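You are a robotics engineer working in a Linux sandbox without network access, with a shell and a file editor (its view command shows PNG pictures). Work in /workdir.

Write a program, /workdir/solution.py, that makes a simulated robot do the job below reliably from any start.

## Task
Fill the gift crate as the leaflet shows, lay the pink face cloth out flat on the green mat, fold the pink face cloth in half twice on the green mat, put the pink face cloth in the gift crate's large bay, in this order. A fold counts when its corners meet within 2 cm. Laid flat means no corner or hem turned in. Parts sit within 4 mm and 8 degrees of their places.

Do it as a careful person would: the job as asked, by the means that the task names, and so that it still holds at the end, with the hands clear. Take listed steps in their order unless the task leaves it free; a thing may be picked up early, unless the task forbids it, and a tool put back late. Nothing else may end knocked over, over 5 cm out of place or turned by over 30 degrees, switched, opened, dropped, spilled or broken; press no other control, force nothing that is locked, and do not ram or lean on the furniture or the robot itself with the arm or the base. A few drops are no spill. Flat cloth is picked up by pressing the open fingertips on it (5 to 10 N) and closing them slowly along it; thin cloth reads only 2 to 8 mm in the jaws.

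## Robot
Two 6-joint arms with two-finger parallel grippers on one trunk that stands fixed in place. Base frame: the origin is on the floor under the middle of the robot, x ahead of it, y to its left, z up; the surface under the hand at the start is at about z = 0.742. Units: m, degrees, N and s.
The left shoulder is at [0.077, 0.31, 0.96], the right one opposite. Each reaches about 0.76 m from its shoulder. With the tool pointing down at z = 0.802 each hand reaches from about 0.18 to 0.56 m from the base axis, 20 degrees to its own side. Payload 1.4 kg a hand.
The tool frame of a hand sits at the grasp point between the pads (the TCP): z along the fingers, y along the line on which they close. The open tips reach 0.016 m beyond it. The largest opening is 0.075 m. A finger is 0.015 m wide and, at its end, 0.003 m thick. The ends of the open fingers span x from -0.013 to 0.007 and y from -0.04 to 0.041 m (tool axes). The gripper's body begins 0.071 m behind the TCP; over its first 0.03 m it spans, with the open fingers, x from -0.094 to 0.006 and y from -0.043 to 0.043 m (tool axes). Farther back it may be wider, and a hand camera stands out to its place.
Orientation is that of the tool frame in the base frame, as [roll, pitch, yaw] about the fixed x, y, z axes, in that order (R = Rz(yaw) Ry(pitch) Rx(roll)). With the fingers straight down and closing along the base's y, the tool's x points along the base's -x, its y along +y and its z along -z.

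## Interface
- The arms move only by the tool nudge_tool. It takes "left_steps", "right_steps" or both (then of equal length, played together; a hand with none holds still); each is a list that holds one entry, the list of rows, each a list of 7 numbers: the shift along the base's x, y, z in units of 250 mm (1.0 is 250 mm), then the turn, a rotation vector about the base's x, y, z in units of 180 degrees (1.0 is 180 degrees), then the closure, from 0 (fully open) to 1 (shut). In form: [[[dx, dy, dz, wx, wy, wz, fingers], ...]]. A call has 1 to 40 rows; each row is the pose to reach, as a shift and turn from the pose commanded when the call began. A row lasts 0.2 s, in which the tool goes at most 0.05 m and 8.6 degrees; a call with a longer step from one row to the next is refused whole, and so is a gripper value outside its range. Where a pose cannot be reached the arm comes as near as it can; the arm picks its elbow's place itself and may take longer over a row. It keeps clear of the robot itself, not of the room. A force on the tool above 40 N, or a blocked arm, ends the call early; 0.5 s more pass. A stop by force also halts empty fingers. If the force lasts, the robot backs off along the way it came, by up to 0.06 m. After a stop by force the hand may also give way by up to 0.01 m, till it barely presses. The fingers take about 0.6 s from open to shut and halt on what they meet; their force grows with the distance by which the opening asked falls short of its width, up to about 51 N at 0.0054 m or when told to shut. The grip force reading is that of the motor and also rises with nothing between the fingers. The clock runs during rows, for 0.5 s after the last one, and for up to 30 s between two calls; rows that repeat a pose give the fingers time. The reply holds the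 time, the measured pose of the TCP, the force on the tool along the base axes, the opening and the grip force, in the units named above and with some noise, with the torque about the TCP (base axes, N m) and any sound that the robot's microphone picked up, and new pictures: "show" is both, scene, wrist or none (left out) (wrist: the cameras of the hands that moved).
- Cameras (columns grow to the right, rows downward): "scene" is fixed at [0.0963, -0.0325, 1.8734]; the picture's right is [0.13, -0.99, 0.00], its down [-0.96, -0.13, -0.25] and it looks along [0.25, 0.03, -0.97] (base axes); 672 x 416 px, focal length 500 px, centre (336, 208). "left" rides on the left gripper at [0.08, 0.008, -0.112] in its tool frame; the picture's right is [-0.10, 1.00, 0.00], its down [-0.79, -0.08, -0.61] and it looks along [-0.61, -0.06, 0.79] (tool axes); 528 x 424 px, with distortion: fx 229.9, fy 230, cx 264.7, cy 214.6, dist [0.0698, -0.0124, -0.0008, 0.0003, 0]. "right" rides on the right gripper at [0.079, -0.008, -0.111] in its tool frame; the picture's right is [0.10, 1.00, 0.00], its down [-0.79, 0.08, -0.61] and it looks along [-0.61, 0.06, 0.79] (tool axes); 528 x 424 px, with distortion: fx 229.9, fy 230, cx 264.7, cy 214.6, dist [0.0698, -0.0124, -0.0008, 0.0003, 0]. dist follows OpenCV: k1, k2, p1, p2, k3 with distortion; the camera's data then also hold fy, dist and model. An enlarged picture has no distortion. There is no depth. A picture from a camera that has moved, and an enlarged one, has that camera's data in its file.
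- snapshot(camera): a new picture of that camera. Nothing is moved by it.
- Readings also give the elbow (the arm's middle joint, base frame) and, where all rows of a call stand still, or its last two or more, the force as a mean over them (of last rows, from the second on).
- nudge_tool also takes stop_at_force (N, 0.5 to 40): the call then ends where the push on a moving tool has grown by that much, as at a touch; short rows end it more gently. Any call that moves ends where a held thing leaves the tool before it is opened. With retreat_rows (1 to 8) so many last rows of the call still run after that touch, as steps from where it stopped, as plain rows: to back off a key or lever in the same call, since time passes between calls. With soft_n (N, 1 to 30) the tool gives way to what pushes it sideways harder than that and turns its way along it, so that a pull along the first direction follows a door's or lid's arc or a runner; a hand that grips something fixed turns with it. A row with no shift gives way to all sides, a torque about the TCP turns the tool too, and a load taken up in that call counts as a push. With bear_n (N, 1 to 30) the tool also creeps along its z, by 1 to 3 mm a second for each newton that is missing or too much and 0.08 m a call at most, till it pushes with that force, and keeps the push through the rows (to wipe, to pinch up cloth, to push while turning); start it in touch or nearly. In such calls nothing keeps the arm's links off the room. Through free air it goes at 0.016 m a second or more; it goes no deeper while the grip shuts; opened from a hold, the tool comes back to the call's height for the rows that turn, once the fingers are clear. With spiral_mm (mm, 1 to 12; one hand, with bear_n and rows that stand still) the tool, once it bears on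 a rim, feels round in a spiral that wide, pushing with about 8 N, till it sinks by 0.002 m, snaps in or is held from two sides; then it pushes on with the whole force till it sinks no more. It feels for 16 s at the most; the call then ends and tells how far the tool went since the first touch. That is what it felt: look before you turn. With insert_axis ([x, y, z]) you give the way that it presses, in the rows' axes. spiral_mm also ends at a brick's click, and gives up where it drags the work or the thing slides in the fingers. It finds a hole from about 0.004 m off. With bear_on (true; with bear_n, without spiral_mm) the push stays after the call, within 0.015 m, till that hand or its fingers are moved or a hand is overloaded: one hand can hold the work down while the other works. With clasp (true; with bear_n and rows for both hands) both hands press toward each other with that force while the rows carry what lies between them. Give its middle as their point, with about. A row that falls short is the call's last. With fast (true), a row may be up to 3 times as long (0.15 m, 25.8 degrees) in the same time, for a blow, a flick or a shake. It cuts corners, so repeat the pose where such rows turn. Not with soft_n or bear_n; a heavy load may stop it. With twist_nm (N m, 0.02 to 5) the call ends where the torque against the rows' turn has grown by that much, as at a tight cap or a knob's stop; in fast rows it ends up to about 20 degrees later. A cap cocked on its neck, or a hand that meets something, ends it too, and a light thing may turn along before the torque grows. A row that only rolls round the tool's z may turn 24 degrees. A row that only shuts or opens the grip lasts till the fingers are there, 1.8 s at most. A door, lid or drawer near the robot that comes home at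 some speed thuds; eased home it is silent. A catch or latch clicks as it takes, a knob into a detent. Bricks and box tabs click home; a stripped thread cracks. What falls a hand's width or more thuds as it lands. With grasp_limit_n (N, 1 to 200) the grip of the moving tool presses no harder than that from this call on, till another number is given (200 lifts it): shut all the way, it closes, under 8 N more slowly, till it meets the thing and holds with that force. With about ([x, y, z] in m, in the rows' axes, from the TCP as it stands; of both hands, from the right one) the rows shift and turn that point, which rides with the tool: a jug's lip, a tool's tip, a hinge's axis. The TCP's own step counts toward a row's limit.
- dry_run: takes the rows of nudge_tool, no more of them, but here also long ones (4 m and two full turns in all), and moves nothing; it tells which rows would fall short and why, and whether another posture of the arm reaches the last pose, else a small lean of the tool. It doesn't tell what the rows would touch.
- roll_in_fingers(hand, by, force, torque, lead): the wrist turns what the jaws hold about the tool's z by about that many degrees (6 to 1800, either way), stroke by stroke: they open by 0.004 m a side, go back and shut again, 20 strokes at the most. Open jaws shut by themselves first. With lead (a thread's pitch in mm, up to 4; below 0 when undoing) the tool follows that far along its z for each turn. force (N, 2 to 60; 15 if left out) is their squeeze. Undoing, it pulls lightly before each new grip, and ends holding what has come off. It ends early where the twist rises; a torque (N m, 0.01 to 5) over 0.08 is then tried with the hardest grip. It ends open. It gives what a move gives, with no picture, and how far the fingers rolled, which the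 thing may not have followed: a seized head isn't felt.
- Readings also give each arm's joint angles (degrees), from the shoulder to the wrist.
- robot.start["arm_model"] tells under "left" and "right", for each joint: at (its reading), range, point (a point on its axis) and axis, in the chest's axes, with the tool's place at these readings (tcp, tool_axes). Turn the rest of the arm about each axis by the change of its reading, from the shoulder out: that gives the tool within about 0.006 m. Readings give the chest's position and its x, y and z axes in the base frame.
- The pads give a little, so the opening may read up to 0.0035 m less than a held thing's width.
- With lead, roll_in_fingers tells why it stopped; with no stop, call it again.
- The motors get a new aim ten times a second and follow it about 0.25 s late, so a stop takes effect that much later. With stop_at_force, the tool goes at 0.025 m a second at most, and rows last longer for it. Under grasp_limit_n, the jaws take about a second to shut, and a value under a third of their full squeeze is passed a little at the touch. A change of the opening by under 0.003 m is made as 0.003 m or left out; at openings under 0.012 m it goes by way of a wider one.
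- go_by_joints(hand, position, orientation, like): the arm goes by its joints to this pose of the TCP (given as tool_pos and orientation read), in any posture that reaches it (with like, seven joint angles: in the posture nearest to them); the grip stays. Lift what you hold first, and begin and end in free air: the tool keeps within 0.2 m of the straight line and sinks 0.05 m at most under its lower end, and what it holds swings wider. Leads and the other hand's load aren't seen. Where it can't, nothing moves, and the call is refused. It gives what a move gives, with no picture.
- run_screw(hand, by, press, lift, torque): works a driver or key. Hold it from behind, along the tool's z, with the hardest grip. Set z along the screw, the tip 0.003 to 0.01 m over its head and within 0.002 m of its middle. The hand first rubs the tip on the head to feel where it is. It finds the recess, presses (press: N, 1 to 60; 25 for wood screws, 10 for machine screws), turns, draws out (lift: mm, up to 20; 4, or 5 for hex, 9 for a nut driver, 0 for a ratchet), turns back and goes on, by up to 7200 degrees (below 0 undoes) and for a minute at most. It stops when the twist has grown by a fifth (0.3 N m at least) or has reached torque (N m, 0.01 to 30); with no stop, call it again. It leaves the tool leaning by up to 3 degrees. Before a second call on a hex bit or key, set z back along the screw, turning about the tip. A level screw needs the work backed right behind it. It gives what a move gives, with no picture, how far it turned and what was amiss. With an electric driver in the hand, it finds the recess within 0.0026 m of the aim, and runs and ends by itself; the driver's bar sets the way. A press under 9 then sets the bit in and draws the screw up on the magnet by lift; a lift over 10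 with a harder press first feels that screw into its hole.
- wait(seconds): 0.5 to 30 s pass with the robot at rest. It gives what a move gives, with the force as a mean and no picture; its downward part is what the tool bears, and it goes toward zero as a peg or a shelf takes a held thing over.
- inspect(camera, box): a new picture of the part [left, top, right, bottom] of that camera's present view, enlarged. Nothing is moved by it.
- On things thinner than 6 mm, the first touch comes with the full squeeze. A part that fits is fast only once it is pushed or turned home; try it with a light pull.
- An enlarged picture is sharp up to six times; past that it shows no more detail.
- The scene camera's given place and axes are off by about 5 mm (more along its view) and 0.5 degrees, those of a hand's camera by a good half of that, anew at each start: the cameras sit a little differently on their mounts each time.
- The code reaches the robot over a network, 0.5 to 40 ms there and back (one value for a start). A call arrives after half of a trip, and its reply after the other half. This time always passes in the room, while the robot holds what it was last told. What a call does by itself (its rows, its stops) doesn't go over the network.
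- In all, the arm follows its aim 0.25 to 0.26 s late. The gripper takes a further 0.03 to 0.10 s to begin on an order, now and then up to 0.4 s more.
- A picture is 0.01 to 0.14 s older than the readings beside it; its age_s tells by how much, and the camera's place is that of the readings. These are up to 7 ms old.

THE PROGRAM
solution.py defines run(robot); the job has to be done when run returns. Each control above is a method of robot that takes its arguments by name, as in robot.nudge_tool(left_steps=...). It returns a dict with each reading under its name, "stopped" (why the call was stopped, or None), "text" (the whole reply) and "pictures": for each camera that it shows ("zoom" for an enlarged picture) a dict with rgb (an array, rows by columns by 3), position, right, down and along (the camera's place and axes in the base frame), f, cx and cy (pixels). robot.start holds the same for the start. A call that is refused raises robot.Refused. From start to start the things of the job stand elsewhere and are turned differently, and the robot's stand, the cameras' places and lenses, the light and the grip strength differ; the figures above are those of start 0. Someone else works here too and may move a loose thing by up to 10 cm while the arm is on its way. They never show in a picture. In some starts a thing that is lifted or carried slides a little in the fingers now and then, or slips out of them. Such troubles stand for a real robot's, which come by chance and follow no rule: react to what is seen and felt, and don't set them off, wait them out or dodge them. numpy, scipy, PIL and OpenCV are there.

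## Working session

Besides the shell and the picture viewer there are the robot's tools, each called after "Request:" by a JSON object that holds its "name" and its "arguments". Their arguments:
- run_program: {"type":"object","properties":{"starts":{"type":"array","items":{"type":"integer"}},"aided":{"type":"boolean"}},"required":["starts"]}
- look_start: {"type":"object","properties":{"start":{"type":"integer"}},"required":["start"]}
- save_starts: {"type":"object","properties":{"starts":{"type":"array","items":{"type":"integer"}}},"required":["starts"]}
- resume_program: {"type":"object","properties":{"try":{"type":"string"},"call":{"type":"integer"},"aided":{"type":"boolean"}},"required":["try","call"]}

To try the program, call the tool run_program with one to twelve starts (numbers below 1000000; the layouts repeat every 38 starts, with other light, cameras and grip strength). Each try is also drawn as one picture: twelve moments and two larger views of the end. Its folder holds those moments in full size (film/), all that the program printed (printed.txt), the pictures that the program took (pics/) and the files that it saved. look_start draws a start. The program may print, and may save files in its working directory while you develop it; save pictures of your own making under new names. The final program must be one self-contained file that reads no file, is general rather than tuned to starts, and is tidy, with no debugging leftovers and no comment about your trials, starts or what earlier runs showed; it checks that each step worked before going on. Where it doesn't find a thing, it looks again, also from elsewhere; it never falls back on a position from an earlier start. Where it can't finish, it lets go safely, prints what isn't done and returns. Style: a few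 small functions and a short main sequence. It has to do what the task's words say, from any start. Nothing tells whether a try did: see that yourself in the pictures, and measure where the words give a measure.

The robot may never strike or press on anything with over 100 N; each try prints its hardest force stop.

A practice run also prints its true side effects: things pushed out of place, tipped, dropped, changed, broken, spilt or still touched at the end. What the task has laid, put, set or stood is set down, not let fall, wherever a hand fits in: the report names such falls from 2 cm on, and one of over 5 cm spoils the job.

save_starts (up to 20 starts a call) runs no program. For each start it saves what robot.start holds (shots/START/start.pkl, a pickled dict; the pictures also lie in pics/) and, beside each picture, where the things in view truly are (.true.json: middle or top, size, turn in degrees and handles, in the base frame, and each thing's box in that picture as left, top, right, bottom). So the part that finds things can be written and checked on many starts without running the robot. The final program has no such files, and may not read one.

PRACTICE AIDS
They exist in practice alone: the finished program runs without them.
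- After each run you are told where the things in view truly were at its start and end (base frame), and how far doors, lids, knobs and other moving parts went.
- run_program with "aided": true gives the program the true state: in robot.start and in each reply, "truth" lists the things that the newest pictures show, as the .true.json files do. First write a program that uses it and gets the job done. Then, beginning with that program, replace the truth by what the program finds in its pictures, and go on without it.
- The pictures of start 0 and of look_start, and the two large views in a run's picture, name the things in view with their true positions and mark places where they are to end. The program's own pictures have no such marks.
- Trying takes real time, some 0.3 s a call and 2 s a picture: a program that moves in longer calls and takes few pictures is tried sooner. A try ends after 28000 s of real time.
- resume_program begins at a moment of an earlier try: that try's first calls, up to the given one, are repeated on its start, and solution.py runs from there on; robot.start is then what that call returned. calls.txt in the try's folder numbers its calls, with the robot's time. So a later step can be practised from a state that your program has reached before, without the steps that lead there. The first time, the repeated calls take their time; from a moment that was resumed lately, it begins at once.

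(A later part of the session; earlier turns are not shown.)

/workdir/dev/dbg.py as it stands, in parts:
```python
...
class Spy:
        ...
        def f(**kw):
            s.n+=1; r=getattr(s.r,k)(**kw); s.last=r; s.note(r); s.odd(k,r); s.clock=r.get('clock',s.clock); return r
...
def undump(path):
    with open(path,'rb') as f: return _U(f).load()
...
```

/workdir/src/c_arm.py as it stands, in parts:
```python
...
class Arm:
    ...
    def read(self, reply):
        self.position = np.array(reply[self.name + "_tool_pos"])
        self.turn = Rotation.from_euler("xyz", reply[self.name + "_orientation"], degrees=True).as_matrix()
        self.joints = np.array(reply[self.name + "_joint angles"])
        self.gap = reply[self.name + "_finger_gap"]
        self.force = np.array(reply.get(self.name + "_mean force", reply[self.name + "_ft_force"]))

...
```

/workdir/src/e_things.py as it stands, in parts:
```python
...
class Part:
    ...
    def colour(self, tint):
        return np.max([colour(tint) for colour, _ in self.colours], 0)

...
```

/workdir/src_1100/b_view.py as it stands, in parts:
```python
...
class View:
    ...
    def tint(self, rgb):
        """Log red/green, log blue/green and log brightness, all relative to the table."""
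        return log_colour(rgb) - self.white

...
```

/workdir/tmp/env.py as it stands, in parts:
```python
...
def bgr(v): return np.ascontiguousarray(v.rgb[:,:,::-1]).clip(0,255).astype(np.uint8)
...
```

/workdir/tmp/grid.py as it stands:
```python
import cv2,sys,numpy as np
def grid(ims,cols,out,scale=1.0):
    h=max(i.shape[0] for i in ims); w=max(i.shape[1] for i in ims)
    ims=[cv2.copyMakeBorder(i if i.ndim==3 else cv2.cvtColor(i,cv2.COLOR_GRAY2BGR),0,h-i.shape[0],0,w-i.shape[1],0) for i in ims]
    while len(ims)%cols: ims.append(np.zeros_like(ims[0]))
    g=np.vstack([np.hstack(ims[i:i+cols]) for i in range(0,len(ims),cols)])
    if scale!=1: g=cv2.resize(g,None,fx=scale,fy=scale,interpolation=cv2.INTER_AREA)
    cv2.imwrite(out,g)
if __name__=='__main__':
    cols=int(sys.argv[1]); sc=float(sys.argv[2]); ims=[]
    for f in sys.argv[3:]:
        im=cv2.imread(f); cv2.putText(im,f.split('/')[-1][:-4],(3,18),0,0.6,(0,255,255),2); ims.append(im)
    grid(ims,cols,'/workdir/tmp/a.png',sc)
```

```bash
cd /workdir && cat src/e_things.py
```

```text
# ---------------------------------------------------------------- the crate and its contents

CRATE_SIZE, CRATE_WALL, RIM_Z, INSERT_Z = np.array([0.29, 0.2]), 0.0057, 0.772, 0.7665
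BAY, BAY_SIZE, INSERT_EDGE = np.array([0.044, 0.0]), np.array([0.189, 0.189]), -0.0505
POCKET, POCKET_SIZE = np.array([-0.0947, 0.0465]), (0.0584, 0.0868)
SMALL_HOLE, LARGE_HOLE, SEAT_Z = np.array([-0.0947, -0.0198]), np.array([-0.0947, -0.0668]), 0.758


def block(size, low, high, centre=(0, 0)):
    return np.concatenate([at(rectangle(size, centre), z) for z in (low, high)])


def bevelled(size, low, high, centre=(0, 0), bevel=0.0011):
    cuts = (((2, 0), 1), ((0, 2), 1), ((2, 2), 0))
    return np.concatenate([block(size - bevel * np.array(cut), low + bevel * k, high - bevel * k, centre) for cut, k in cuts])


def lathe(*profile):
    """A round body from pairs of radius and height."""
    return np.concatenate([ring(z * UP, r, 48)[:, 0] for r, z in profile])


def contours(view, pieces):
    """The outline of each convex piece, as points with directions, and which of them lie on that of the whole."""
    edges, step = [], max(np.ptp(view.project(np.concatenate(pieces)), axis=0).max() / 45, 1.5)
    for piece in pieces:
        corners = piece[cv2.convexHull(np.float32(view.project(piece)), returnPoints=False, clockwise=True)[:, 0]]
        sides = np.roll(corners, -1, 0) - corners
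        starts = np.r_[0, np.cumsum(length(view.project(corners + sides) - view.project(corners)))]
        side, part = np.divmod(np.interp(np.arange(step / 2, starts[-1], step), starts, np.arange(len(starts))), 1)
        side = side.astype(int)
        edges.append(np.stack([corners[side] + part[:, None] * sides[side], unit(sides[side])], 1))
    edges = np.concatenate(edges)
    pairs = pixel_pairs(view, edges)
    return edges, view.sample(view.covered(pieces, 0), pairs[:, 0] + 2 * outward_normals(pairs)) == 0


@dataclass(eq=False)
class Part:
    """A thing for the crate: its shape, its colours by height, the height to grip it, its place, and its foot's pose."""
    name: str
    size: tuple
    shape: list
    colours: list
    grip: float
    place: np.ndarray
    lid: tuple = None  # radius and height of a lid's lower rim
    position: np.ndarray = None
    axes: np.ndarray = field(default_factory=lambda: np.eye(3))

    @property
    def is_round(self):
        return self.size[0] == self.size[1]

    @property
    def is_lying(self):
        return abs(self.axes[2, 2]) < 0.7

    @property
    def pieces(self):
        return [piece @ self.axes.T + self.position for piece in self.shape]

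    @property
    def heights(self):
        return np.concatenate(self.pieces)[:, 2]

    @property
    def middle(self):
        return self.along(self.size[2] / 2)

    def along(self, height):
        """A point of its own upright axis."""
        return self.position + height * self.axes[:, 2]

    def posed(self, middle, axes):
        return replace(self, position=middle - self.size[2] / 2 * axes[:, 2], axes=axes)

    def colour(self, tint):
        return np.max([colour(tint) for colour, _ in self.colours], 0)

    def edge(self, inside, outside):
        darker = ramp(inside[..., 2] - outside[..., 2], 0.0, 0.3)
        return (0.5 + 0.5 * self.colour(inside)) * (1 - (0.9 - 0.6 * darker) * self.colour(outside))

    def outline(self, view, above=-1.0):
        """Its edges in a view, leaving out its foot up to a height; from near by, also the ridges on its top."""
        edges, outer = contours(view, self.pieces)
        height, eye = (edges[:, 0] - self.position) @ self.axes[:, 2], view.position - self.position
        ridges = (height > self.size[2] - 0.0015) & (eye @ self.axes[:, 2] > max(0.5 * length(eye), 0.05)) & (
            view.f / length(eye) > 1000)
        edges, eye = edges[(outer | ridges) & (height > above)], eye @ self.axes
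        if self.lid and length(eye[:2]) > 0.035:
            rim = ring(self.lid[1] * UP, self.lid[0], 24, bearing(eye) - 55, bearing(eye) + 55) * [[1], [-1]]
            edges = np.r_[edges, placed(rim, self.position, self.axes)]
        return edges

    def distance(self, points):
        """How far these points are from the body; below zero inside it."""
        local = (points - self.position) @ self.axes
        side = length(local[..., :2]) - self.size[0] / 2 if self.is_round else (
            abs(local[..., :2]) - np.divide(self.size[:2], 2)).max(-1)
        return np.maximum(side, abs(local[..., 2] - self.size[2] / 2) - self.size[2] / 2)


def leaflet_parts():
    """The parts in the leaflet's order."""
    dish = [bevelled((0.0558, 0.085), 0, 0.017)] + [bevelled((0.056, 0.0079), 0.015, 0.023, (0, 0.01286 * i)) for i in range(-3, 4)]
    soap = [lathe((0.0247, 0), (0.0255, 0.001), (0.026, 0.0025), (0.026, 0.0215), (0.0255, 0.023), (0.0247, 0.024))]
    vial = [lathe((0.011, 0), (0.0119, 0.001), (0.0119, 0.048), (0.007, 0.056)),
            lathe((0.0086, 0.055), (0.0086, 0.0715), (0.008, 0.072))]
    jar = [lathe((0.0202, 0), (0.021, 0.001), (0.021, 0.046), (0.0204, 0.047), (0.0204, 0.0645), (0.019, 0.066))]
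    return [Part("soap dish", (0.056, 0.085, 0.023), dish, [(is_brown, (0.01, 0.02))], 0.0165, at(POCKET, SEAT_Z)),
            Part("round soap", (0.052, 0.052, 0.024), soap, [(is_yellow, (0.008, 0.02))], 0.014, at(POCKET, SEAT_Z + 0.023)),
            Part("bath oil vial", (0.024, 0.024, 0.072), vial, [(is_brown, (0.006, 0.025, 0.045)), (is_black, (0.064,))],
                 0.036, at(SMALL_HOLE, SEAT_Z)),
            Part("salt jar", (0.042, 0.042, 0.066), jar, [(is_blue, (0.005, 0.015, 0.025, 0.035))], 0.04,
                 at(LARGE_HOLE, SEAT_Z), lid=(0.0206, 0.0523))]


def coloured(views, points, colours, foot=MAT_Z):
    """The share of the views in which these colours show at their heights above each point."""
    sights = [(colour, *from_above(view, points, foot + height))
              for view in views for colour, heights in colours for height in heights]
    return (sum(seen * colour(tints) for colour, tints, seen in sights)
            / (sum(seen for _, _, seen in sights) + 0.2 * len(sights)))


def variances(spread):
    """The covariance of a pose that is in doubt by so many metres along, and degrees about, the base's axes."""
    return np.diag(np.r_[spread[:3], np.radians(spread[3:])] ** 2)


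def fit_body(view, edges, position, axes, spread, judge):
    """Lay a body's edges on a view. Gives its pose and the fit."""
    def moved(x):
        return position + x[:3], rot(x[3:]) @ axes

    local = placed(edges, -position @ axes, axes.T)
    fit = fit_outline(view, lambda x: pixel_pairs(view, placed(local, *moved(x))), variances(spread), judge)
    return *moved(fit.x), fit


def fit_part(view, part, spread, above=-1.0):
    """A part as it lies on its outline in a view, leaving out its foot up to a height, and the fit."""
    for scale in (1.0, 0.4):
        middle, axes, fit = fit_body(view, part.outline(view, above), part.middle, part.axes, scale * np.array(spread), part.edge)
        part = part.posed(middle, axes)
    return part, fit


def is_shown(view, part, fit):
    """Whether a fitted part has both its outline and its colour in a view."""
    pixels = view.project(part.position + np.mgrid[-3:4, -3:4, 0:8].reshape(3, -1).T * part.size / [9, 9, 7] @ part.axes.T)
    own = part.colour(view.tint(view.sample(view.rgb, pixels)))[view.shows(pixels)]
    return fit.seen.mean() > 0.3 and fit.share > 0.5 and len(own) > 40 and (own.mean() > 0.1 or fit.share > 0.75)


def spot(part, views, around, radius):
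    """Find a standing part by its colours and its outline. Returns whether it was found."""
    points = grid(around, radius, 0.004)
    evidence = coloured(views, points, part.colours)
    for _ in range(3):
        score, place, yaw = best_match(evidence, points, part.size[:2], [0] if part.is_round else np.arange(-90, 90, 7.5),
                                       0.016, part.is_round)
        guess = replace(part, position=at(place, TABLE_Z + 0.001), axes=spin(yaw))
        fits = [(view, *fit_part(view, guess, (0.007, 0.007, 0.001, 0.3, 0.3, 6))) for view in views]
        shown = [(fit.met.mean(), found) for view, found, fit in fits if is_shown(view, found, fit)]
        if score > 0.12 and len(shown) >= 0.5 * max(sum(fit.seen.mean() > 0.7 for _, _, fit in fits), 1):
            part.position = np.median([found.position for _, found in shown], 0)
            part.axes = max(shown, key=lambda pair: pair[0])[1].axes
            return True
        evidence[length(points - place) < 0.03] = 0
    return False


def colour_spots(part, views, around, radius):
    """The points in space round which the views agree best on a part's main colour."""
    points, heights = grid(around, radius, 0.004), TABLE_Z + np.arange(0.005, 0.08, 0.007)
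    shares = np.array([coloured(views, points, [(part.colours[0][0], (0,))], z) for z in heights]) ** 3
    scores = ndimage.gaussian_filter(shares, (1, 2, 2)) - ndimage.gaussian_filter(shares, (1, 12, 12))
    peaks = np.argwhere((scores == ndimage.maximum_filter(scores, (23, 21, 21))) & (scores > 0.03))
    return [at(points[i, j], heights[k]) for k, i, j in sorted(peaks, key=lambda cell: -scores[tuple(cell)])[:3]]


def fit_in_views(views, part, spread):
    """A part as it lies on its outlines in several views, and a score for that."""
    weights, pull, score = np.linalg.inv(variances(spread)), np.zeros(6), 0.0
    for view in views:
        found, fit = fit_part(view, part, spread)
        if is_shown(view, found, fit):
            weight = fit.information @ np.linalg.inv(np.eye(6) + variances([0.002] * 3 + [1.5] * 3) @ fit.information)
            weights, score = weights + weight, score + fit.score / len(views)
            pull += weight @ np.r_[found.middle - part.middle, rotvec(found.axes @ part.axes.T)]
    move = np.linalg.solve(weights, pull)
    return part.posed(part.middle + move[:3], rot(move[3:]) @ part.axes), score


def pose_near(part, views, place):
    """Find how a part stands or lies whose main colour shows round a point. Returns whether it was found."""
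    counts = {0: 1, 40: 6, 90: 12, 180: 1} if part.is_round else {0: 12, 90: 12, 180: 12}
    turns = [spin(360 * i / count) @ tipped(tip) for tip, count in counts.items() for i in range(count)
             if part.is_round or tip == 90 or 2 * i < count]
    guesses = [replace(part, position=place - np.mean(part.colours[0][1]) * axes[:, 2], axes=axes) for axes in turns]
    for kept, spread in ((4, [0.006] * 3 + [12] * 3), (3, [0.004] * 3 + [6] * 3), (1, [0.002] * 3 + [1.5] * 3)):
        fits = [fit_in_views(views, guess, spread) for guess in guesses]
        fits = sorted(fits, key=lambda fit: -fit[1] - 0.03 * fit[0].axes[2, 2])[:kept]
        guesses = [found for found, _ in fits]
    found, score = fits[0]
    if score > 0.35:
        part.position, part.axes = found.position, found.axes
    return score > 0.35


def crate_edge(inside, outside):
    """The crate's top faces are lighter than its walls."""
    return is_wood(inside) * np.maximum(ramp(inside[..., 2] - outside[..., 2], 0.0, 0.1), 1 - is_wood(outside))


@dataclass
class Crate:
    """The crate's pose. Heights in its own frame are those above the floor of the room."""
    position: np.ndarray
    axes: np.ndarray

    def place(self, points):
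        return self.position + (points - RIM_Z * UP) @ self.axes.T

    def beyond(self, points):
        """How far these points lie outside its walls, seen from above."""
        return (abs((points - self.position) @ self.axes)[..., :2] - CRATE_SIZE / 2).max(-1)

    def edges(self, view):
        """The edges that a view can show, each with its lighter face to the left."""
        def facing(edges):
            """Those whose wall, to their left, is turned to the camera."""
            return edges[(np.cross(UP, edges[:, 1]) * unit(eye - edges[:, 0])).sum(1) > 0.12]

        def hollow(z):
            return np.r_[polyline(at(rectangle(POCKET_SIZE, POCKET), z), 24), ring(at(SMALL_HOLE, z), 0.0129, 28),
                         ring(at(LARGE_HOLE, z), 0.0221, 44)]

        eye, inner, turned = (view.position - self.place(np.zeros(3))) @ self.axes, CRATE_SIZE - 2 * CRATE_WALL, [[1], [-1]]
        rims = hollow(INSERT_Z) * turned
        rims[96:, 0, 2] -= 0.0013
        within = np.r_[rims, facing(hollow(SEAT_Z)),
                       polyline(at([[INSERT_EDGE, -0.09], [INSERT_EDGE, 0.09]], INSERT_Z), 40, False)]
        at_rim = within[:, 0] + (eye - within[:, 0]) * (RIM_Z - within[:, 0, 2:]) / (eye[2] - within[:, 0, 2:])
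        edges = np.r_[within[(abs(at_rim[:, :2]) < inner / 2 - 0.002).all(1)],
                      polyline(at(rectangle(CRATE_SIZE), RIM_Z), 40), polyline(at(rectangle(inner)[::-1], RIM_Z), 40),
                      facing(polyline(at(rectangle(CRATE_SIZE), TABLE_Z), 40) * turned) * turned]
        return placed(edges, self.place(np.zeros(3)), self.axes)

    def fitted(self, view, spread):
        """The crate as it lies on a view's edges, and the fit."""
        position, axes, fit = fit_body(view, self.edges(view), self.position, self.axes, spread, crate_edge)
        return Crate(position, axes), fit


def spot_crate(views, around, radius):
    """Find the crate by its colour and its edges, or give None."""
    points = grid(around, radius, 0.006)
    evidence = coloured(views, points, [(lambda tint: is_wood(tint) - is_ground(tint), (0.025,))])
    _, place, yaw = best_match(np.clip(2 * evidence, -1, 1), points, CRATE_SIZE, np.arange(-90, 90, 2.5), 0.02)
    fits = [Crate(at(place, RIM_Z), spin(yaw + half)).fitted(view, (0.01, 0.01, 0.001, 0.3, 0.3, 2.5))
            for half in (0, 180) for view in views]
    crate, fit = max(fits, key=lambda found: found[1].met.sum())
    return crate if fit.met.sum() > 60 and fit.share > 0.5 else None
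```

```bash
cd /workdir && d=runs/040_start1; awk '$1>=128 && $1<=166' $d/log.txt | cut -c1-200; ls $d | head -80 | tr '\n' ' '; cat dev/dbg.py | head -130
```

```text
128   212 down [1.5, 1.2, 0.7] gap 0.0555
133   218 held [0.9, -0.4, -0.2] [ 0.1 -0.3 -0.4] err [-0.5, 0.7, 1.2] tilt 0 fit 0.8/0.97
136   221  aim [-1.1, 1.2, -29.4] crate 151 0.92 z 0.7715 f [ 0. -0.  1.]
136   221   left? 0.89 0.90 [0.2, -0.1, -0.0] [-0.1  0.  -0.1] err [-1.4, 2.3, 1.2] tilt 0
139   223  aim [-0.4, -1.2, -13.7] crate 144 0.92 z 0.7717 f [ 0. -0.  1.]
139   223   left? 0.93 0.93 [0.2, 0.0, -0.0] [ 0.  -0.2 -0.2] err [-1.4, 2.2, 1.0] tilt 0
142   226  aim [0.4, -1.3, -11.2] crate 125 0.88 z 0.7721 f [ 0. -0.  1.]
142   226   left? 0.92 0.93 [0.3, 0.0, -0.0] [ 0.  -0.3 -0.3] err [-1.0, 2.0, 1.6] tilt 0
145   228  aim [1.4, -1.6, -11.6] crate 135 0.88 z 0.7728 f [-0.  0.  1.]
145   228   left? 0.92 0.93 [0.4, 0.1, -0.1] [ 0.1 -0.3 -0.3] err [-0.3, 1.1, 1.3] tilt 0
148   230  aim [0.2, 0.9, -11.8] crate 109 0.85 z 0.7725 f [-1. -1.  1.]
148   230   left? 0.92 0.94 [0.3, 0.2, -0.3] [ 0.1 -0.2 -0.3] err [-0.2, 1.2, 1.1] tilt 0
151   232  aim [-0.8, 0.0, -11.3] crate 111 0.87 z 0.7725 f [-0. -0.  1.]
151   232   left? 0.93 0.94 [0.2, 0.0, -0.1] [ 0.  -0.2 -0.3] err [-0.8, 1.4, 0.8] tilt 0
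154   235  aim [0.3, 1.6, -7.1] crate 116 0.91 z 0.7721 f [ 1.  2. -2.]
154   235   left? 0.42 0.94 [0.3, -0.5, -0.3] [-3.2 -0.2 -0.2] err [-1.4, 1.4, 1.6] tilt 4
157   238  aim [0.2, 1.2, -5.0] crate 115 0.91 z 0.7716 f [-3. -1.  2.]
157   238   left? 0.38 0.87 [0.3, -0.8, 0.2] [-4.6 -0.  -0.3] err [-1.2, 1.0, -0.1] tilt 5
160   240  aim [0.1, 1.4, -4.9] crate 116 0.91 z 0.7717 f [0. 2. 3.]
160   240   left? 0.40 0.86 [0.3, -0.8, 0.2] [-4.7 -0.3 -0.3] err [-1.1, 0.9, 0.1] tilt 6
164   244   left? 0.65 0.85 [-0.4, -3.9, 4.5] [-4.4 -0.5 -0.4] err [0.0, 4.7, -3.4] tilt 6
164   244 LOST fit 1.0/0.77
calls.txt f046.jpg f046.pkl f106.jpg f106.pkl f195.jpg f195.pkl f249.jpg f249.pkl f264.jpg f264.pkl f298.jpg f298.pkl filled.pkl film film.png log.txt pics printed.txt solution.py v049_hover.jpg v056_held.jpg v066_hover.jpg v109_hover.jpg v116_held.jpg v124_hover.jpg v133_held.jpg v136_left.jpg v139_left.jpg v142_left.jpg v145_left.jpg v148_left.jpg v151_left.jpg v154_left.jpg v157_left.jpg v160_left.jpg v164_left.jpg v198_hover.jpg v208_hover.jpg v216_hover.jpg v267_hover.jpg 
# ---- DEV helpers
import pickle, os
np.set_printoptions(precision=4, suppress=True, linewidth=200)
KEEP_VIEWS=False
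def log(*a):
    with open('log.txt','a') as f: print(*a, file=f)
def mm(v): return (np.asarray(v)*1000).round(1).tolist()
def truth(r,name):
    for t in r.get('truth',[]):
        if t['name']==name: return t
class Spy:
    def __init__(s,robot): s.r=robot; s.start=robot.start; s.Refused=robot.Refused; s.n=0; s.last=robot.start; s.T={}; s.note(robot.start); s.clock=0
    def odd(s,k,r):
        t=[l for l in r.get('text','').split('\n') if any(w in l for w in ('short','reach','clear','limit','sound','thud','left the'))]
        if t: log('  TEXT',s.n,k,' | '.join(t)[:400])
    def note(s,r):
        for t in r.get('truth',[]): s.T[t['name']]=t
    def __getattr__(s,k):
        def f(**kw):
            s.n+=1; r=getattr(s.r,k)(**kw); s.last=r; s.note(r); s.odd(k,r); s.clock=r.get('clock',s.clock); return r
        return f
class _P(pickle.Pickler):
    def persistent_id(s,o):
        if isinstance(o,type) and globals().get(o.__name__) is o and o.__module__==Rig.__module__: return o.__name__
        if isinstance(o,type(log)) and globals().get(o.__name__) is o: return o.__name__
        if isinstance(o,Spy): return 'None'
class _U(pickle.Unpickler):
    def persistent_load(s,k): return globals().get(k)
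def dump(o,path):
    with open(path,'wb') as f: _P(f).dump(o)
def undump(path):
    with open(path,'rb') as f: return _U(f).load()
def save_state(rig,name,*extra):
    dump((rig,extra),f'{name}.pkl'); log('STATE',name,'call',rig.robot.n)
def shot(rig,tag,top=0.85):
    P=np.concatenate([at(rig.mat_corners(),z) for z in (MAT_Z,top)])
    v=rig.picture('scene',rig.box('scene',P)); rig.nshot=getattr(rig,'nshot',0)+1
    cv2.imwrite(f's{rig.nshot:02d}_{tag}.png',v.rgb[:,:,::-1].astype(np.uint8)); t=rig.robot.T.get('pink face cloth')
    if t: log('  film',tag,t['lies_open'],t['top_z'],offs(t))
    return t
def brief(rig,tag,arms=None):
    log(tag,(rig.robot.last.get('stopped') or '')[:70] if 'touch' not in tag else '',*[f"{a.name[0]} {mi(rig.pose(a)[0]+TIP*rig.pose(a)[1][:,2])} f{mi(a.force/1000)} gap{a.gap*1000:.1f}" for a in arms or rig.arms])
def note(rig,text,view=None,part=None):
    r=rig.robot; out=f'{r.n:3d} {r.clock:5.0f} {text}'
    t=part and isinstance(r,Spy) and r.T.get(part.name)
    if t and part.position is not None and view is not None:
        off=rig.mat-np.array(r.T['green mat']['top'][:2]); out+=f" err {mm(part.position+part.axes[:,2]*part.size[2]/2-np.array(t['centre'])-np.r_[off,0])} tilt {t['tilt']}"
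    if part is not None and hasattr(part,'fit'): out+=f' fit {part.fit.seen.mean():.1f}/{part.fit.share:.2f}'
    log(out)
    if view is not None and getattr(rig,'last_saved',None)!=r.n:
        rig.last_saved=r.n; im=np.ascontiguousarray(view.rgb[:,:,::-1]).astype(np.uint8)
        if part is not None and part.position is not None:
            for p in view.project(part.outline(view)[::2,0]):
                if abs(p).max()<5000: cv2.circle(im,tuple(np.rint(p*16).astype(int)),10,(0,255,0),-1,cv2.LINE_AA,4)
        cv2.imwrite(f'v{r.n:03d}_{text.split()[0].strip("?")}.jpg',im)
        if KEEP_VIEWS: dump((replace(view,rgb=view.rgb.astype(np.uint8)),part and replace(part),rig.mat,dict(r.T),[(rig.pose(a),a.gap) for a in rig.arms]),f'v{r.n:03d}.pkl')
def film(rig,tag):
    shot(rig,tag,0.95)
def note_cloth(rig,cl,views):
    r=rig.robot; t=r.T.get('pink face cloth'); q=cl.frame(rig.mat_yaw)
    out=f'{r.n:3d} {r.clock:5.0f} CLOTH {cl.area/CLOTH**2:.3f} {'FLAT' if cl.is_flat() else ''} {mi(length(q-np.roll(q,-1,0)))} {mi(length(q[:2]-q[2:]))} mid {mi(cl.middle-rig.mat)}'
    im=cv2.resize(cv2.cvtColor(np.uint8((cl.evidence+1)*60),cv2.COLOR_GRAY2BGR),None,fx=2,fy=2); px=lambda p:(np.asarray(p)-cl.points[0,0])/STEP*2+0.5
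    P=cv2.resize(np.float32(cl.points),None,fx=2,fy=2); acc=[(v.sample(v.rgb,v.project(at(P,0.747))),v.shows(v.project(at(P,0.747)))) for v in views[:-1]]
    im=np.ascontiguousarray((sum(a*s[...,None] for a,s in acc)/np.maximum(sum(s*1. for a,s in acc),1)[...,None])[:,:,::-1].astype(np.uint8))
    for p in px(cl.outline)[::2]: cv2.circle(im,tuple(np.rint(p).astype(int)),0,(255,255,0))
    for p in px(q): cv2.circle(im,tuple(np.rint(p).astype(int)),3,(0,255,0),1)
    if t:
        c=np.array(t['own_corners'])[:,:2]+true_off(rig); d=length(c[:,None]-c[None]); out+=f" | open {t['lies_open']} top {t['top_z']} {offs(t)}"
        for p in px(c): cv2.circle(im,tuple(np.rint(p).astype(int)),2,(0,0,255),-1)
    m=px(cl.middle).astype(int).clip(190,490); cv2.imwrite(f'c{r.n:03d}.png',np.ascontiguousarray(im[m[1]-190:m[1]+190,m[0]-190:m[0]+190].transpose(1,0,2)[::-1,::-1])); log(out)
    dump((rig.mat,[replace(v,rgb=v.rgb.astype(np.uint8)) for v in views],dict(r.T)),f'c{r.n:03d}.pkl')
def true_off(rig):
    if not hasattr(rig,'off'): rig.off=rig.mat-(np.array([t for t in rig.robot.start['truth'] if t['name']=='green mat'][0]['top'][:2]) if any(t['name']=='green mat' for t in rig.robot.start.get('truth',[])) else np.array(rig.robot.T['green mat']['top'][:2]))
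    return rig.off

def mi(v): return str(np.rint(np.asarray(v)*1000).astype(int).tolist()).replace(' ','')
def offs(t):
    c=np.array(t['own_corners'])[:,:2]; d=length(c[:,None]-c[None])
    if t['lies_open']>0.7: return 'd '+mi(d[np.triu_indices(4,1)])
    return f"30{mi(c[3]-c[0])} 21{mi(c[2]-c[1])} 01{mi(c[0]-c[1])} 32{mi(c[3]-c[2])} c1{mi(c[1])}"+(f' MAX {d.max()*1000:.0f}' if d.max()<0.1 else '')
def tune(name,*values):
    v=values[int.from_bytes(os.urandom(2),'big')%len(values)]; log('TUNE',name,v); return v
def cloth_only(robot):
    rig=Rig(Spy(robot)); find_mat(rig); rig.look('scene'); bench=Bench(rig)
    bench.crate=Crate(at(rig.on_mat(-0.025,-0.325),RIM_Z),spin(rig.mat_yaw))
    for p in bench.parts: p.position=bench.crate.place(p.place); bench.seated.append(p)
    return rig,bench
def guarded(main):
    def run(robot):
        try: main(robot)
        except Exception as e:
            import traceback; log(traceback.format_exc()); print('EXC',repr(e)[:200],[f'{f.name}:{f.lineno}' for f in traceback.extract_tb(e.__traceback__)[1:]])
    return run
def true_c(rig): return np.array(rig.robot.T['pink face cloth']['own_corners'])+np.r_[true_off(rig),0]
def note_stack(rig,stack,found,layers,place,views):
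    out=f'{rig.robot.n:3d} STACK {layers} {stack.outward:.0f} spread {stack.spread*1000:.0f}'
    if 'pink face cloth' in rig.robot.T:
        c=true_c(rig); m=c[np.argsort(length(c[:,:2]-place))[:layers]]; m=m[np.argsort(m[:,2])]
        if layers==4: m=np.array([m[0],m[1],*sorted(m[2:],key=lambda p:p[1])])
        out+=f' true {length(m[:,None,:2]-m[:,:2]).max()*1000:.0f} bot {mi(found[0]-m[0,:2])} top {mi(found[1]-m[-1,:2])}'
        dump((place,stack.outward,layers,rig.off_mat(place),[replace(v,rgb=v.rgb.astype(np.uint8)) for v in views],m),f'k{rig.robot.n:03d}.pkl')
    log(out)
def note_slide(rig,arm,stack,slid):
    out=f' slid {arm.name[0]} {mi(slid)}'
    if 'pink face cloth' in rig.robot.T:
        c=true_c(rig); m=c[np.argsort(length(c[:,:2]-stack.middle))[:len(stack.corners)]]; out+=f' true {mi(m[:,:2].mean(0)-stack.middle)}'
    log(out)
def note_plan(bench,part,plan):
    g,s=plan.goal,plan.setting
    note(bench.rig,f'PLAN {part.name} {plan.score*1000:.1f} '+(g and f'{plan.arm.name} yaw {bearing(np.cross(g.turn[:,1],UP)):.0f} lean {np.degrees(np.arcsin(-g.turn[2,0])):.0f} roll {np.degrees(g.turn[2,1]):.0f} gap {g.opening*1000:.0f} to {mi(s.place)} yaw {wrap(s.yaw-90):.0f} tip {s.tip}' or ''))
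def note_found(rig,part,place,views,near):
    r=rig.robot; t=r.T.get(part.name); out=f'{r.n:3d} {r.clock:5.0f} FOUND {part.name} spot {mi(place)}'
    if part.position is not None: out+=f' at {mi(part.middle)} tilt {np.degrees(np.arccos(part.axes[2,2])):.0f} to {bearing(part.axes[:,2]):.0f}'
    if t: out+=f" | true {mi(np.array(t['centre'])+np.r_[true_off(rig),0])} tilt {t['tilt']}"
    log(out); u8=lambda V:[replace(v,rgb=v.rgb.astype(np.uint8)) for v in V]
    dump((replace(part),place,u8(views),u8(near),t,t and true_off(rig)),f'f{r.n:03d}.pkl'); ims=[]
    for v in near:
        im=np.ascontiguousarray(v.rgb[:,:,::-1]).astype(np.uint8)
        if part.position is not None:
            for p in v.project(part.outline(v)[::2,0]):
                if abs(p).max()<5000: cv2.circle(im,tuple(np.rint(p*16).astype(int)),24,(0,255,0),-1,cv2.LINE_AA,4)
        ims.append(cv2.resize(im,(260,260),interpolation=cv2.INTER_AREA))
    if ims: cv2.imwrite(f'f{r.n:03d}.jpg',np.hstack(ims))
```

```bash
cd /workdir && d=runs/040_start1; python3 tmp/grid.py 3 0.9 $d/v151_left.jpg $d/v154_left.jpg $d/v164_left.jpg; python3 - <<'E'
import cv2,numpy as np
a=cv2.imread('/workdir/tmp/a.png'); f=[cv2.imread(f'/workdir/runs/040_start1/f{n}.jpg') for n in (195,249)]
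W=max(a.shape[1],f[0].shape[1]+f[1].shape[1]); out=np.zeros((a.shape[0]+260,W,3),np.uint8); out[:a.shape[0],:a.shape[1]]=a; out[a.shape[0]:,:f[0].shape[1]]=f[0]; out[a.shape[0]:,f[0].shape[1]:f[0].shape[1]+f[1].shape[1]]=f[1]; cv2.imwrite('/workdir/tmp/a.png',out)
E
```

```text
(no output)
```

View /workdir/tmp/a.png

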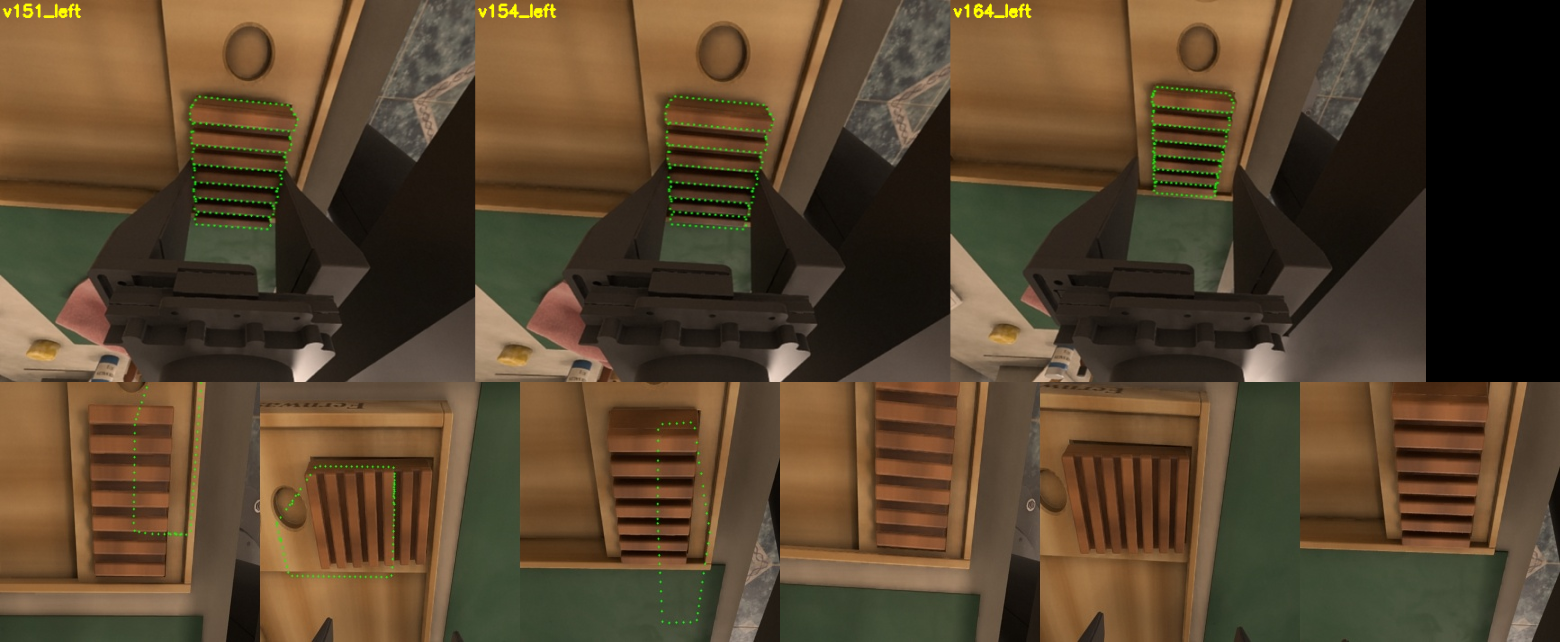

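```bash
cd /workdir && sed -n 1,223p src/b_view.py; cat tmp/env.py
```

```text
# ---------------------------------------------------------------- pictures

@dataclass
class View:
    """A picture without distortion, its camera's pose, the colour of the table, and a mask of what is hidden."""
    rgb: np.ndarray
    position: np.ndarray
    axes: np.ndarray
    f: float
    centre: np.ndarray
    white: np.ndarray = None
    hidden: np.ndarray = None

    def project(self, points):
        local = (np.asarray(points) - self.position) @ self.axes
        return self.centre + self.f * local[..., :2] / np.maximum(local[..., 2:], 1e-3)

    def rays(self, pixels):
        return at((np.asarray(pixels) - self.centre) / self.f, 1.0) @ self.axes.T

    def on_plane(self, pixels, z):
        rays = self.rays(pixels)
        return self.position + rays * (z - self.position[2]) / np.minimum(rays[..., 2:], -1e-3)

    def sample(self, image, pixels):
        """The image's values at these pixels, of any shape."""
        flat = np.clip(pixels.reshape(-1, 2), -9, 9999).astype(np.float32)
        rows = np.resize(flat, (-(-len(flat) // 512), 512, 2))
        values = cv2.remap(image, rows, None, cv2.INTER_LINEAR, borderMode=cv2.BORDER_REPLICATE)
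        return values.reshape(-1, *image.shape[2:])[:len(flat)].reshape(*pixels.shape[:-1], *image.shape[2:])

    def shows(self, pixels):
        inside = ((pixels > 1) & (pixels < np.array(self.rgb.shape[1::-1]) - 2)).all(-1)
        return inside & (self.sample(self.hidden, pixels) == 0)

    def tint(self, rgb):
        """Log red/green, log blue/green and log brightness, all relative to the table."""
        return log_colour(rgb) - self.white

    def shifted(self, twist, pivot):
        turn = rot(twist[3:])
        return replace(self, position=pivot + twist[:3] + turn @ (self.position - pivot), axes=turn @ self.axes)

    def covered(self, pieces, margin):
        """A mask of what these convex bodies cover, grown by margin pixels."""
        mask = np.zeros(self.rgb.shape[:2], np.uint8)
        for piece in pieces:
            if ((piece - self.position) @ self.axes[:, 2]).max() > 0:
                cv2.fillConvexPoly(mask, cv2.convexHull(np.int32(self.project(piece).clip(-9000, 9000).round())), 1)
        return cv2.dilate(mask, disc(margin))

    def without(self, pieces):
        return replace(self, hidden=self.hidden | self.covered(pieces, self.f / 100))


def disc(radius):
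    return cv2.getStructuringElement(cv2.MORPH_ELLIPSE, (2 * int(radius) + 1,) * 2)


def log_colour(rgb):
    r, g, b = np.moveaxis(np.log(np.maximum(rgb, 0) + 4), -1, 0)
    return np.stack([r - g, b - g, g], -1)


def table_white(rgb, last):
    """The colour of the table: the bright, nearly grey part of a picture. Without one, the last known tint."""
    colour = log_colour(rgb[::4, ::4]).reshape(-1, 3)
    reach = 0.2 if last is None else 0.09
    tint = np.array([0.05, -0.11]) if last is None else last[:2]
    grey = colour[(length(colour[:, :2] - tint) < reach) & (colour[:, 2] > np.percentile(colour[:, 2], 60))
                  & (colour[:, 2] > 4.4) & (colour[:, 2] < 5.5)]
    if len(grey) > 0.04 * len(colour):
        return np.median(grey, 0)
    return np.r_[tint, 5.0 if last is None else last[2]]


def ramp(value, zero, one):
    return np.clip((value - zero) / (one - zero), 0, 1)


def has_hue(c, low, high):
    """How surely a tint is coloured, with a hue in this range: 0 is yellowish green, 90 is red, -135 is blue."""
    hue = np.degrees(np.arctan2(c[..., 0], -c[..., 1]))
    return ramp(length(c[..., :2]), 0.1, 0.18) * ramp(hue, low - 3, low + 3) * ramp(hue, high + 3, high - 3)


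def is_green(c):
    return ramp(c[..., 0], -0.1, -0.2) * ramp(c[..., 1], 0.12, 0.04)


def is_pink(c):
    return has_hue(c, 76, 125)


def is_yellow(c):
    return has_hue(c, -2, 21)


def is_wood(c):
    return has_hue(c, 20, 40)


def is_brown(c):
    return has_hue(c, 35, 68) * ramp(c[..., 2], -0.25, -0.45)


def is_blue(c):
    return has_hue(c, -170, -112)


def is_black(c):
    return ramp(length(c[..., :2]), 0.3, 0.2) * ramp(c[..., 2], -0.7, -1.0)


def is_table(c):
    return ramp(length(c[..., :2]), 0.16, 0.1) * ramp(c[..., 2], -0.9, -0.6)


def is_ground(c):
    return np.maximum(is_table(c), is_green(c))


@dataclass
class Fit:
    """Parameters that lay an outline on a picture's edges."""
    x: np.ndarray
    information: np.ndarray
    seen: np.ndarray
    met: np.ndarray
    score: float

    @property
    def share(self):
        return self.met.sum() / max(self.seen.sum(), 1)


def edge_profiles(view, pixels, normals, reach, judge):
    """How much each place along each normal looks like the wanted edge: (n, 2 * reach + 1)."""
    steps = np.arange(-reach - 4, reach + 5)
    line = pixels[:, None] + steps[:, None] * normals[:, None]
    side = normals[:, None, ::-1] * [1, -1]
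    rgb = np.mean([view.sample(view.rgb, line + k * side) for k in (-2, -1, 0, 1, 2)], 0)
    rgb = ndimage.gaussian_filter1d(rgb, 0.7, axis=1)
    inside, outside = rgb[:, :-8], rgb[:, 8:]
    slope = length(rgb[:, 5:-3] - rgb[:, 3:-5]) / length(inside + outside + 20)
    visible = view.shows(line)
    visible = visible[:, :-8] & visible[:, 8:]
    return slope * judge(view.tint(inside), view.tint(outside)) * visible, visible[:, reach]


def fit_outline(view, outline, doubt, judge, contrast=0.03):
    """Lay outline(x) on the picture's edges, for x of about zero with the covariance doubt.

    outline(x) gives pairs of pixels, a point and its neighbour along the edge, with the inside to the left.
    judge(inside, outside) weighs an edge by the colours on its sides.
    """
    root, size = np.linalg.cholesky(doubt), len(doubt)
    inverse = np.linalg.inv(root)

    def linearise(z):
        pairs = outline(root @ z)
        normals = outward_normals(pairs)
        slopes = [((outline(root @ (z + 0.01 * e))[:, 0] - pairs[:, 0]) * normals).sum(1) * 100 for e in np.eye(size)]
        return pairs[:, 0], normals, np.array(slopes).T

    def refined(z):
        for reach in (6, 4, 3):
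            pixels, normals, slopes = linearise(z)
            strength, seen = edge_profiles(view, pixels, normals, reach, judge)
            peak = (strength * (1 - 0.4 * np.linspace(-1, 1, 2 * reach + 1) ** 2))[:, 1:-1].argmax(1) + 1
            before, best, after = (strength[np.arange(len(peak)), peak + k] for k in (-1, 0, 1))
            offset = peak - reach + np.clip((after - before) / (4 * best - 2 * (after + before) + 1e-9), -1, 1)
            trust = ramp(best, 0.4 * contrast, contrast) * (best >= 0.9 * np.maximum(before, after))
            step = np.zeros(size)
            for _ in range(6):
                miss = offset - slopes @ step
                weight = trust / (1 + (miss / (reach / 4)) ** 2) ** 2
                information = slopes.T @ (weight[:, None] * slopes) / 2
                step = np.linalg.solve(information + np.eye(size), slopes.T @ (weight * offset) / 2 - z)
            z = z + step
        score = (trust / (1 + miss ** 2)).sum() / max(seen.sum(), 1) - 0.003 * z @ z
        return Fit(root @ z, inverse.T @ information @ inverse, seen, seen & (trust > 0.5) & (abs(miss) < 1.5), score)

    pixels, normals, slopes = linearise(np.zeros(size))
    usable = view.shows(pixels)
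    if not usable.any():
        return Fit(np.zeros(size), np.zeros((size, size)), usable, usable, 0.0)
    reach = int(np.clip(3 * np.percentile(length(slopes[usable]), 80), 6, 90))
    strength = np.tanh(edge_profiles(view, pixels, normals, reach, judge)[0] / (2 * contrast))
    starts = [np.zeros(size)] + [search_profiles(strength, slopes, spread) for spread in (0.7, 1.3)]
    return max(map(refined, starts), key=lambda fit: fit.score * fit.seen.sum() ** 0.5)


def search_profiles(strength, slopes, spread):
    """The parameters (in standard deviations) under which most points lie on edges, by a narrowing random search."""
    random = np.random.default_rng(0)
    count, size = slopes.shape
    reach = strength.shape[1] // 2
    live = strength.max(1) > 0.2
    if live.sum() < 3:
        return np.zeros(size)
    every = 1 + live.sum() // 200
    strength, slopes = strength[live][::every], slopes[live][::every]
    tries = random.normal(size=(3000, size)) * spread
    for blur in np.geomspace(max(reach * spread / 8, 1.2), 0.8, 8):
        wide = ndimage.gaussian_filter1d(ndimage.maximum_filter1d(strength, 2 * int(blur) + 1), blur / 2)
        wide[:, [0, -1]] = 0
        index = np.clip(np.rint(tries @ slopes.T).astype(int) + reach, 0, 2 * reach)
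        score = wide[np.arange(len(wide)), index].sum(1) - 0.004 * len(wide) * (tries ** 2).sum(1)
        best = tries[np.argsort(-score)[:100]]
        jitter = np.linalg.inv(np.eye(size) * 4 + slopes.T @ slopes / len(slopes) * size / blur ** 2)
        tries = np.concatenate([best, np.repeat(best, 14, 0) + random.multivariate_normal(np.zeros(size), jitter, 1400)])
    return best[0]


def pixel_pairs(view, edges):
    return view.project(np.stack([edges[:, 0], edges[:, 0] + 0.001 * edges[:, 1]], 1))


def outward_normals(pairs):
    return unit(pairs[:, 1] - pairs[:, 0])[:, ::-1] * [-1, 1]

import glob,json,sys,pickle
sys.path.insert(0,'/workdir/tmp')
for f in sorted(glob.glob('/workdir/src/*.py')): exec(compile(open(f).read(),f,'exec'))
exec(open('/workdir/dev/dbg.py').read())
from grid import grid as montage
def true(s):
    T={}
    for c in ('scene','left','right'):
        for t in json.load(open(f'/workdir/shots/{s}/pics/000_{c}.true.json'))['things']: T[t['name']]=t
    return T
def bgr(v): return np.ascontiguousarray(v.rgb[:,:,::-1]).clip(0,255).astype(np.uint8)
def dots(im,P,col=(0,255,0),r=1):
    for p in np.reshape(P,(-1,2)):
        if abs(p).max()<5000: cv2.circle(im,tuple(np.rint(p*16).astype(int)),int(r*16),col,-1,cv2.LINE_AA,4)
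    return im
def survey(s):
    rig,V=undump(f'/workdir/runs/019_start{s}/survey.pkl'); m=at(rig.mat,MAT_Z)
    for c,v,j in V: v.rgb=v.rgb.astype(np.float32); v.position=m+(v.position-m)*1.0102
    T=true(s); off=rig.mat-(np.array(T["gift crate's large bay"]['top'][:2])+[-0.019,0.325])
    return rig,V,T,off
```

```bash
cd /workdir && ls runs/040_start*/f*.pkl | wc -l; grep -h FOUND runs/040_start*/log.txt | cut -c1-150; cat > tmp/v1.py <<'E'
exec(open('/workdir/tmp/env.py').read())
part,place,views,near,t,off=undump(sys.argv[1]); ims=[]
for v in near:
    v.rgb=v.rgb.astype(np.float32); c=v.tint(v.rgb); b=part.colour(c)
    hue=np.degrees(np.arctan2(c[...,0],-c[...,1]))
    ims.append(np.vstack([cv2.resize(x,(360,360)) for x in (bgr(v),cv2.cvtColor(np.uint8(b*255),cv2.COLOR_GRAY2BGR),cv2.applyColorMap(np.uint8(np.clip((hue-20)/50,0,1)*255),cv2.COLORMAP_JET))]))
cv2.imwrite('/workdir/tmp/a.png',np.hstack(ims))
E
python3 tmp/v1.py runs/040_start1/f195.pkl
```

```text
65
 46    80 FOUND salt jar spot [504,414,745] at [521,421,773] tilt 0 to -65 | true [519,421,773] tilt 0
106   173 FOUND soap dish spot [335,-131,815] at [338,-124,775] tilt 24 to -90 | true [339,-126,773] tilt 24
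195   272 FOUND soap dish spot [262,-134,794] at [244,-161,813] tilt 94 to 180 | true [261,-151,773] tilt 6
249   372 FOUND soap dish spot [265,-120,766] | true [261,-151,773] tilt 6
264   397 FOUND soap dish spot [601,-128,794] at [612,-119,771] tilt 57 to -8 | true [261,-151,773] tilt 6
298   439 FOUND soap dish spot [688,-467,787] at [719,-512,742] tilt 42 to -24 | true [261,-151,773] tilt 6
 46    81 FOUND salt jar spot [550,220,745] at [570,220,772] tilt 1 to 93 | true [569,223,773] tilt 0
102   167 FOUND soap dish spot [308,81,745] at [273,72,765] tilt 16 to 135 | true [272,73,764] tilt 15
188   289 FOUND round soap spot [460,271,773] at [472,271,750] tilt 1 to 133 | true [470,271,752] tilt 0
230   352 FOUND round soap spot [454,154,766] at [457,153,753] tilt 2 to -24 | true [456,154,754] tilt 0
275   415 FOUND round soap spot [277,-77,787] at [280,-56,760] tilt 14 to -177 | true [279,-57,759] tilt 14
100   143 FOUND soap dish spot [294,-212,815] at [312,-184,754] tilt 0 to 72 | true [316,-186,753] tilt 0
190   267 FOUND round soap spot [513,192,745] at [516,197,753] tilt 4 to 49 | true [510,201,753] tilt 3
270   386 FOUND bath oil vial spot [555,248,773] at [560,250,774] tilt 0 to 35 | true [552,254,776] tilt 0
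315   456 FOUND bath oil vial spot [275,63,745] at [274,71,755] tilt 90 to 92 | true [272,68,754] tilt 90
 91   121 FOUND soap dish spot [254,112,759] at [238,93,755] tilt 0 to 67 | true [235,89,754] tilt 0
192   259 FOUND round soap spot [250,-13,745] at [251,-23,769] tilt 87 to 173 | true [253,-24,767] tilt 94
364   511 FOUND salt jar spot [306,64,745] at [319,56,766] tilt 86 to 38 | true [319,56,765] tilt 86
 77   121 FOUND soap dish spot [349,67,787] at [354,79,753] tilt 0 to 94 | true [355,79,753] tilt 0
166   261 FOUND round soap spot [369,87,766] at [372,93,754] tilt 1 to -28 | true [373,93,754] tilt 0
239   366 FOUND bath oil vial spot [683,431,780] | true [485,114,778] tilt 0
254   386 FOUND bath oil vial spot [483,115,787] at [484,114,780] tilt 1 to 151 | true [485,114,778] tilt 0
349   510 FOUND salt jar spot [604,166,745] | true [620,159,773] tilt 0
365   536 FOUND salt jar spot [244,-98,745] | true [620,159,773] tilt 0
381   560 FOUND salt jar spot [212,14,815] | true [620,159,773] tilt 0
 93   127 FOUND soap dish spot [252,-120,780] at [271,-122,755] tilt 1 to 11 | true [272,-124,753] tilt 0
270   361 FOUND salt jar spot [361,115,773] at [341,107,765] tilt 91 to 170 | true [339,106,763] tilt 90
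 46    72 FOUND salt jar spot [612,270,745] | true [626,273,773] tilt 0
135   200 FOUND round soap spot [341,161,773] at [346,160,756] tilt 2 to -12 | true [346,160,754] tilt 0
 77   131 FOUND soap dish spot [305,28,787] at [314,40,754] tilt 0 to 42 | true [314,43,753] tilt 0
118   196 FOUND soap dish spot [368,-247,815] at [395,-255,759] tilt 1 to -92 | true [389,-255,756] tilt 0
213   329 FOUND round soap spot [301,11,815] at [311,51,754] tilt 0 to -51 | true [312,54,754] tilt 0
282   426 FOUND bath oil vial spot [675,232,752] at [682,207,752] tilt 89 to -73 | true [687,201,752] tilt 90
448   644 FOUND salt jar spot [298,-157,773] at [279,-160,765] tilt 91 to -142 | true [274,-156,763] tilt 90
490   703 FOUND salt jar spot [284,-124,773] at [273,-134,765] tilt 91 to -132 | true [269,-130,763] tilt 90
 72    95 FOUND soap dish spot [274,-24,815] at [280,28,756] tilt 0 to 134 | true [280,29,753] tilt 0
113   159 FOUND soap dish spot [278,63,745] at [285,36,754] tilt 0 to 100 | true [285,36,753] tilt 0
191   270 FOUND round soap spot [454,166,773] at [466,165,752] tilt 1 to -42 | true [466,166,752] tilt 0
231   324 FOUND round soap spot [482,162,759] at [482,160,752] tilt 1 to -51 | true [481,160,752] tilt 0
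320   460 FOUND bath oil vial spot [375,-255,745] at [339,-255,753] tilt 91 to 176 | true [339,-255,754] tilt 90
424   623 FOUND salt jar spot [387,49,745] at [371,41,764] tilt 91 to -115 | true [372,41,763] tilt 90
 76   127 FOUND soap dish spot [328,11,787] at [330,28,755] tilt 1 to 12 | true [328,41,753] tilt 0
166   255 FOUND round soap spot [321,-116,766] at [323,-110,755] tilt 1 to 29 | true [323,-110,754] tilt 180
259   387 FOUND bath oil vial spot [315,29,759] at [317,30,756] tilt 91 to 41 | true [317,30,754] tilt 90
346   518 FOUND salt jar spot [439,58,773] at [462,67,765] tilt 91 to 24 | true [461,68,763] tilt 90
 79   116 FOUND soap dish spot [263,-167,773] at [268,-159,759] tilt 7 to 128 | true [268,-158,757] tilt 7
161   221 FOUND round soap spot [385,-341,773] at [390,-342,755] tilt 2 to -10 | true [391,-342,754] tilt 0
234   318 FOUND bath oil vial spot [382,64,745] at [386,58,750] tilt 90 to 147 | true [386,59,752] tilt 90
352   518 FOUND salt jar spot [251,-110,787] | true [250,-91,775] tilt 0
420   630 FOUND salt jar spot [323,-329,766] at [344,-312,765] tilt 91 to 17 | true [344,-313,763] tilt 90
486   732 FOUND salt jar spot [290,-41,780] | true [285,-25,773] tilt 0
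 89   138 FOUND soap dish spot [247,143,780] at [256,127,754] tilt 1 to 133 | true [256,128,753] tilt 0
165   240 FOUND round soap spot [330,-139,780] at [334,-132,761] tilt 18 to -98 | true [334,-133,761] tilt 19
273   383 FOUND bath oil vial spot [309,-247,745] at [328,-255,758] tilt 92 to -16 | true [329,-255,754] tilt 90
378   540 FOUND salt jar spot [639,130,745] at [640,130,774] tilt 0 to -113 | true [640,130,773] tilt 0
```

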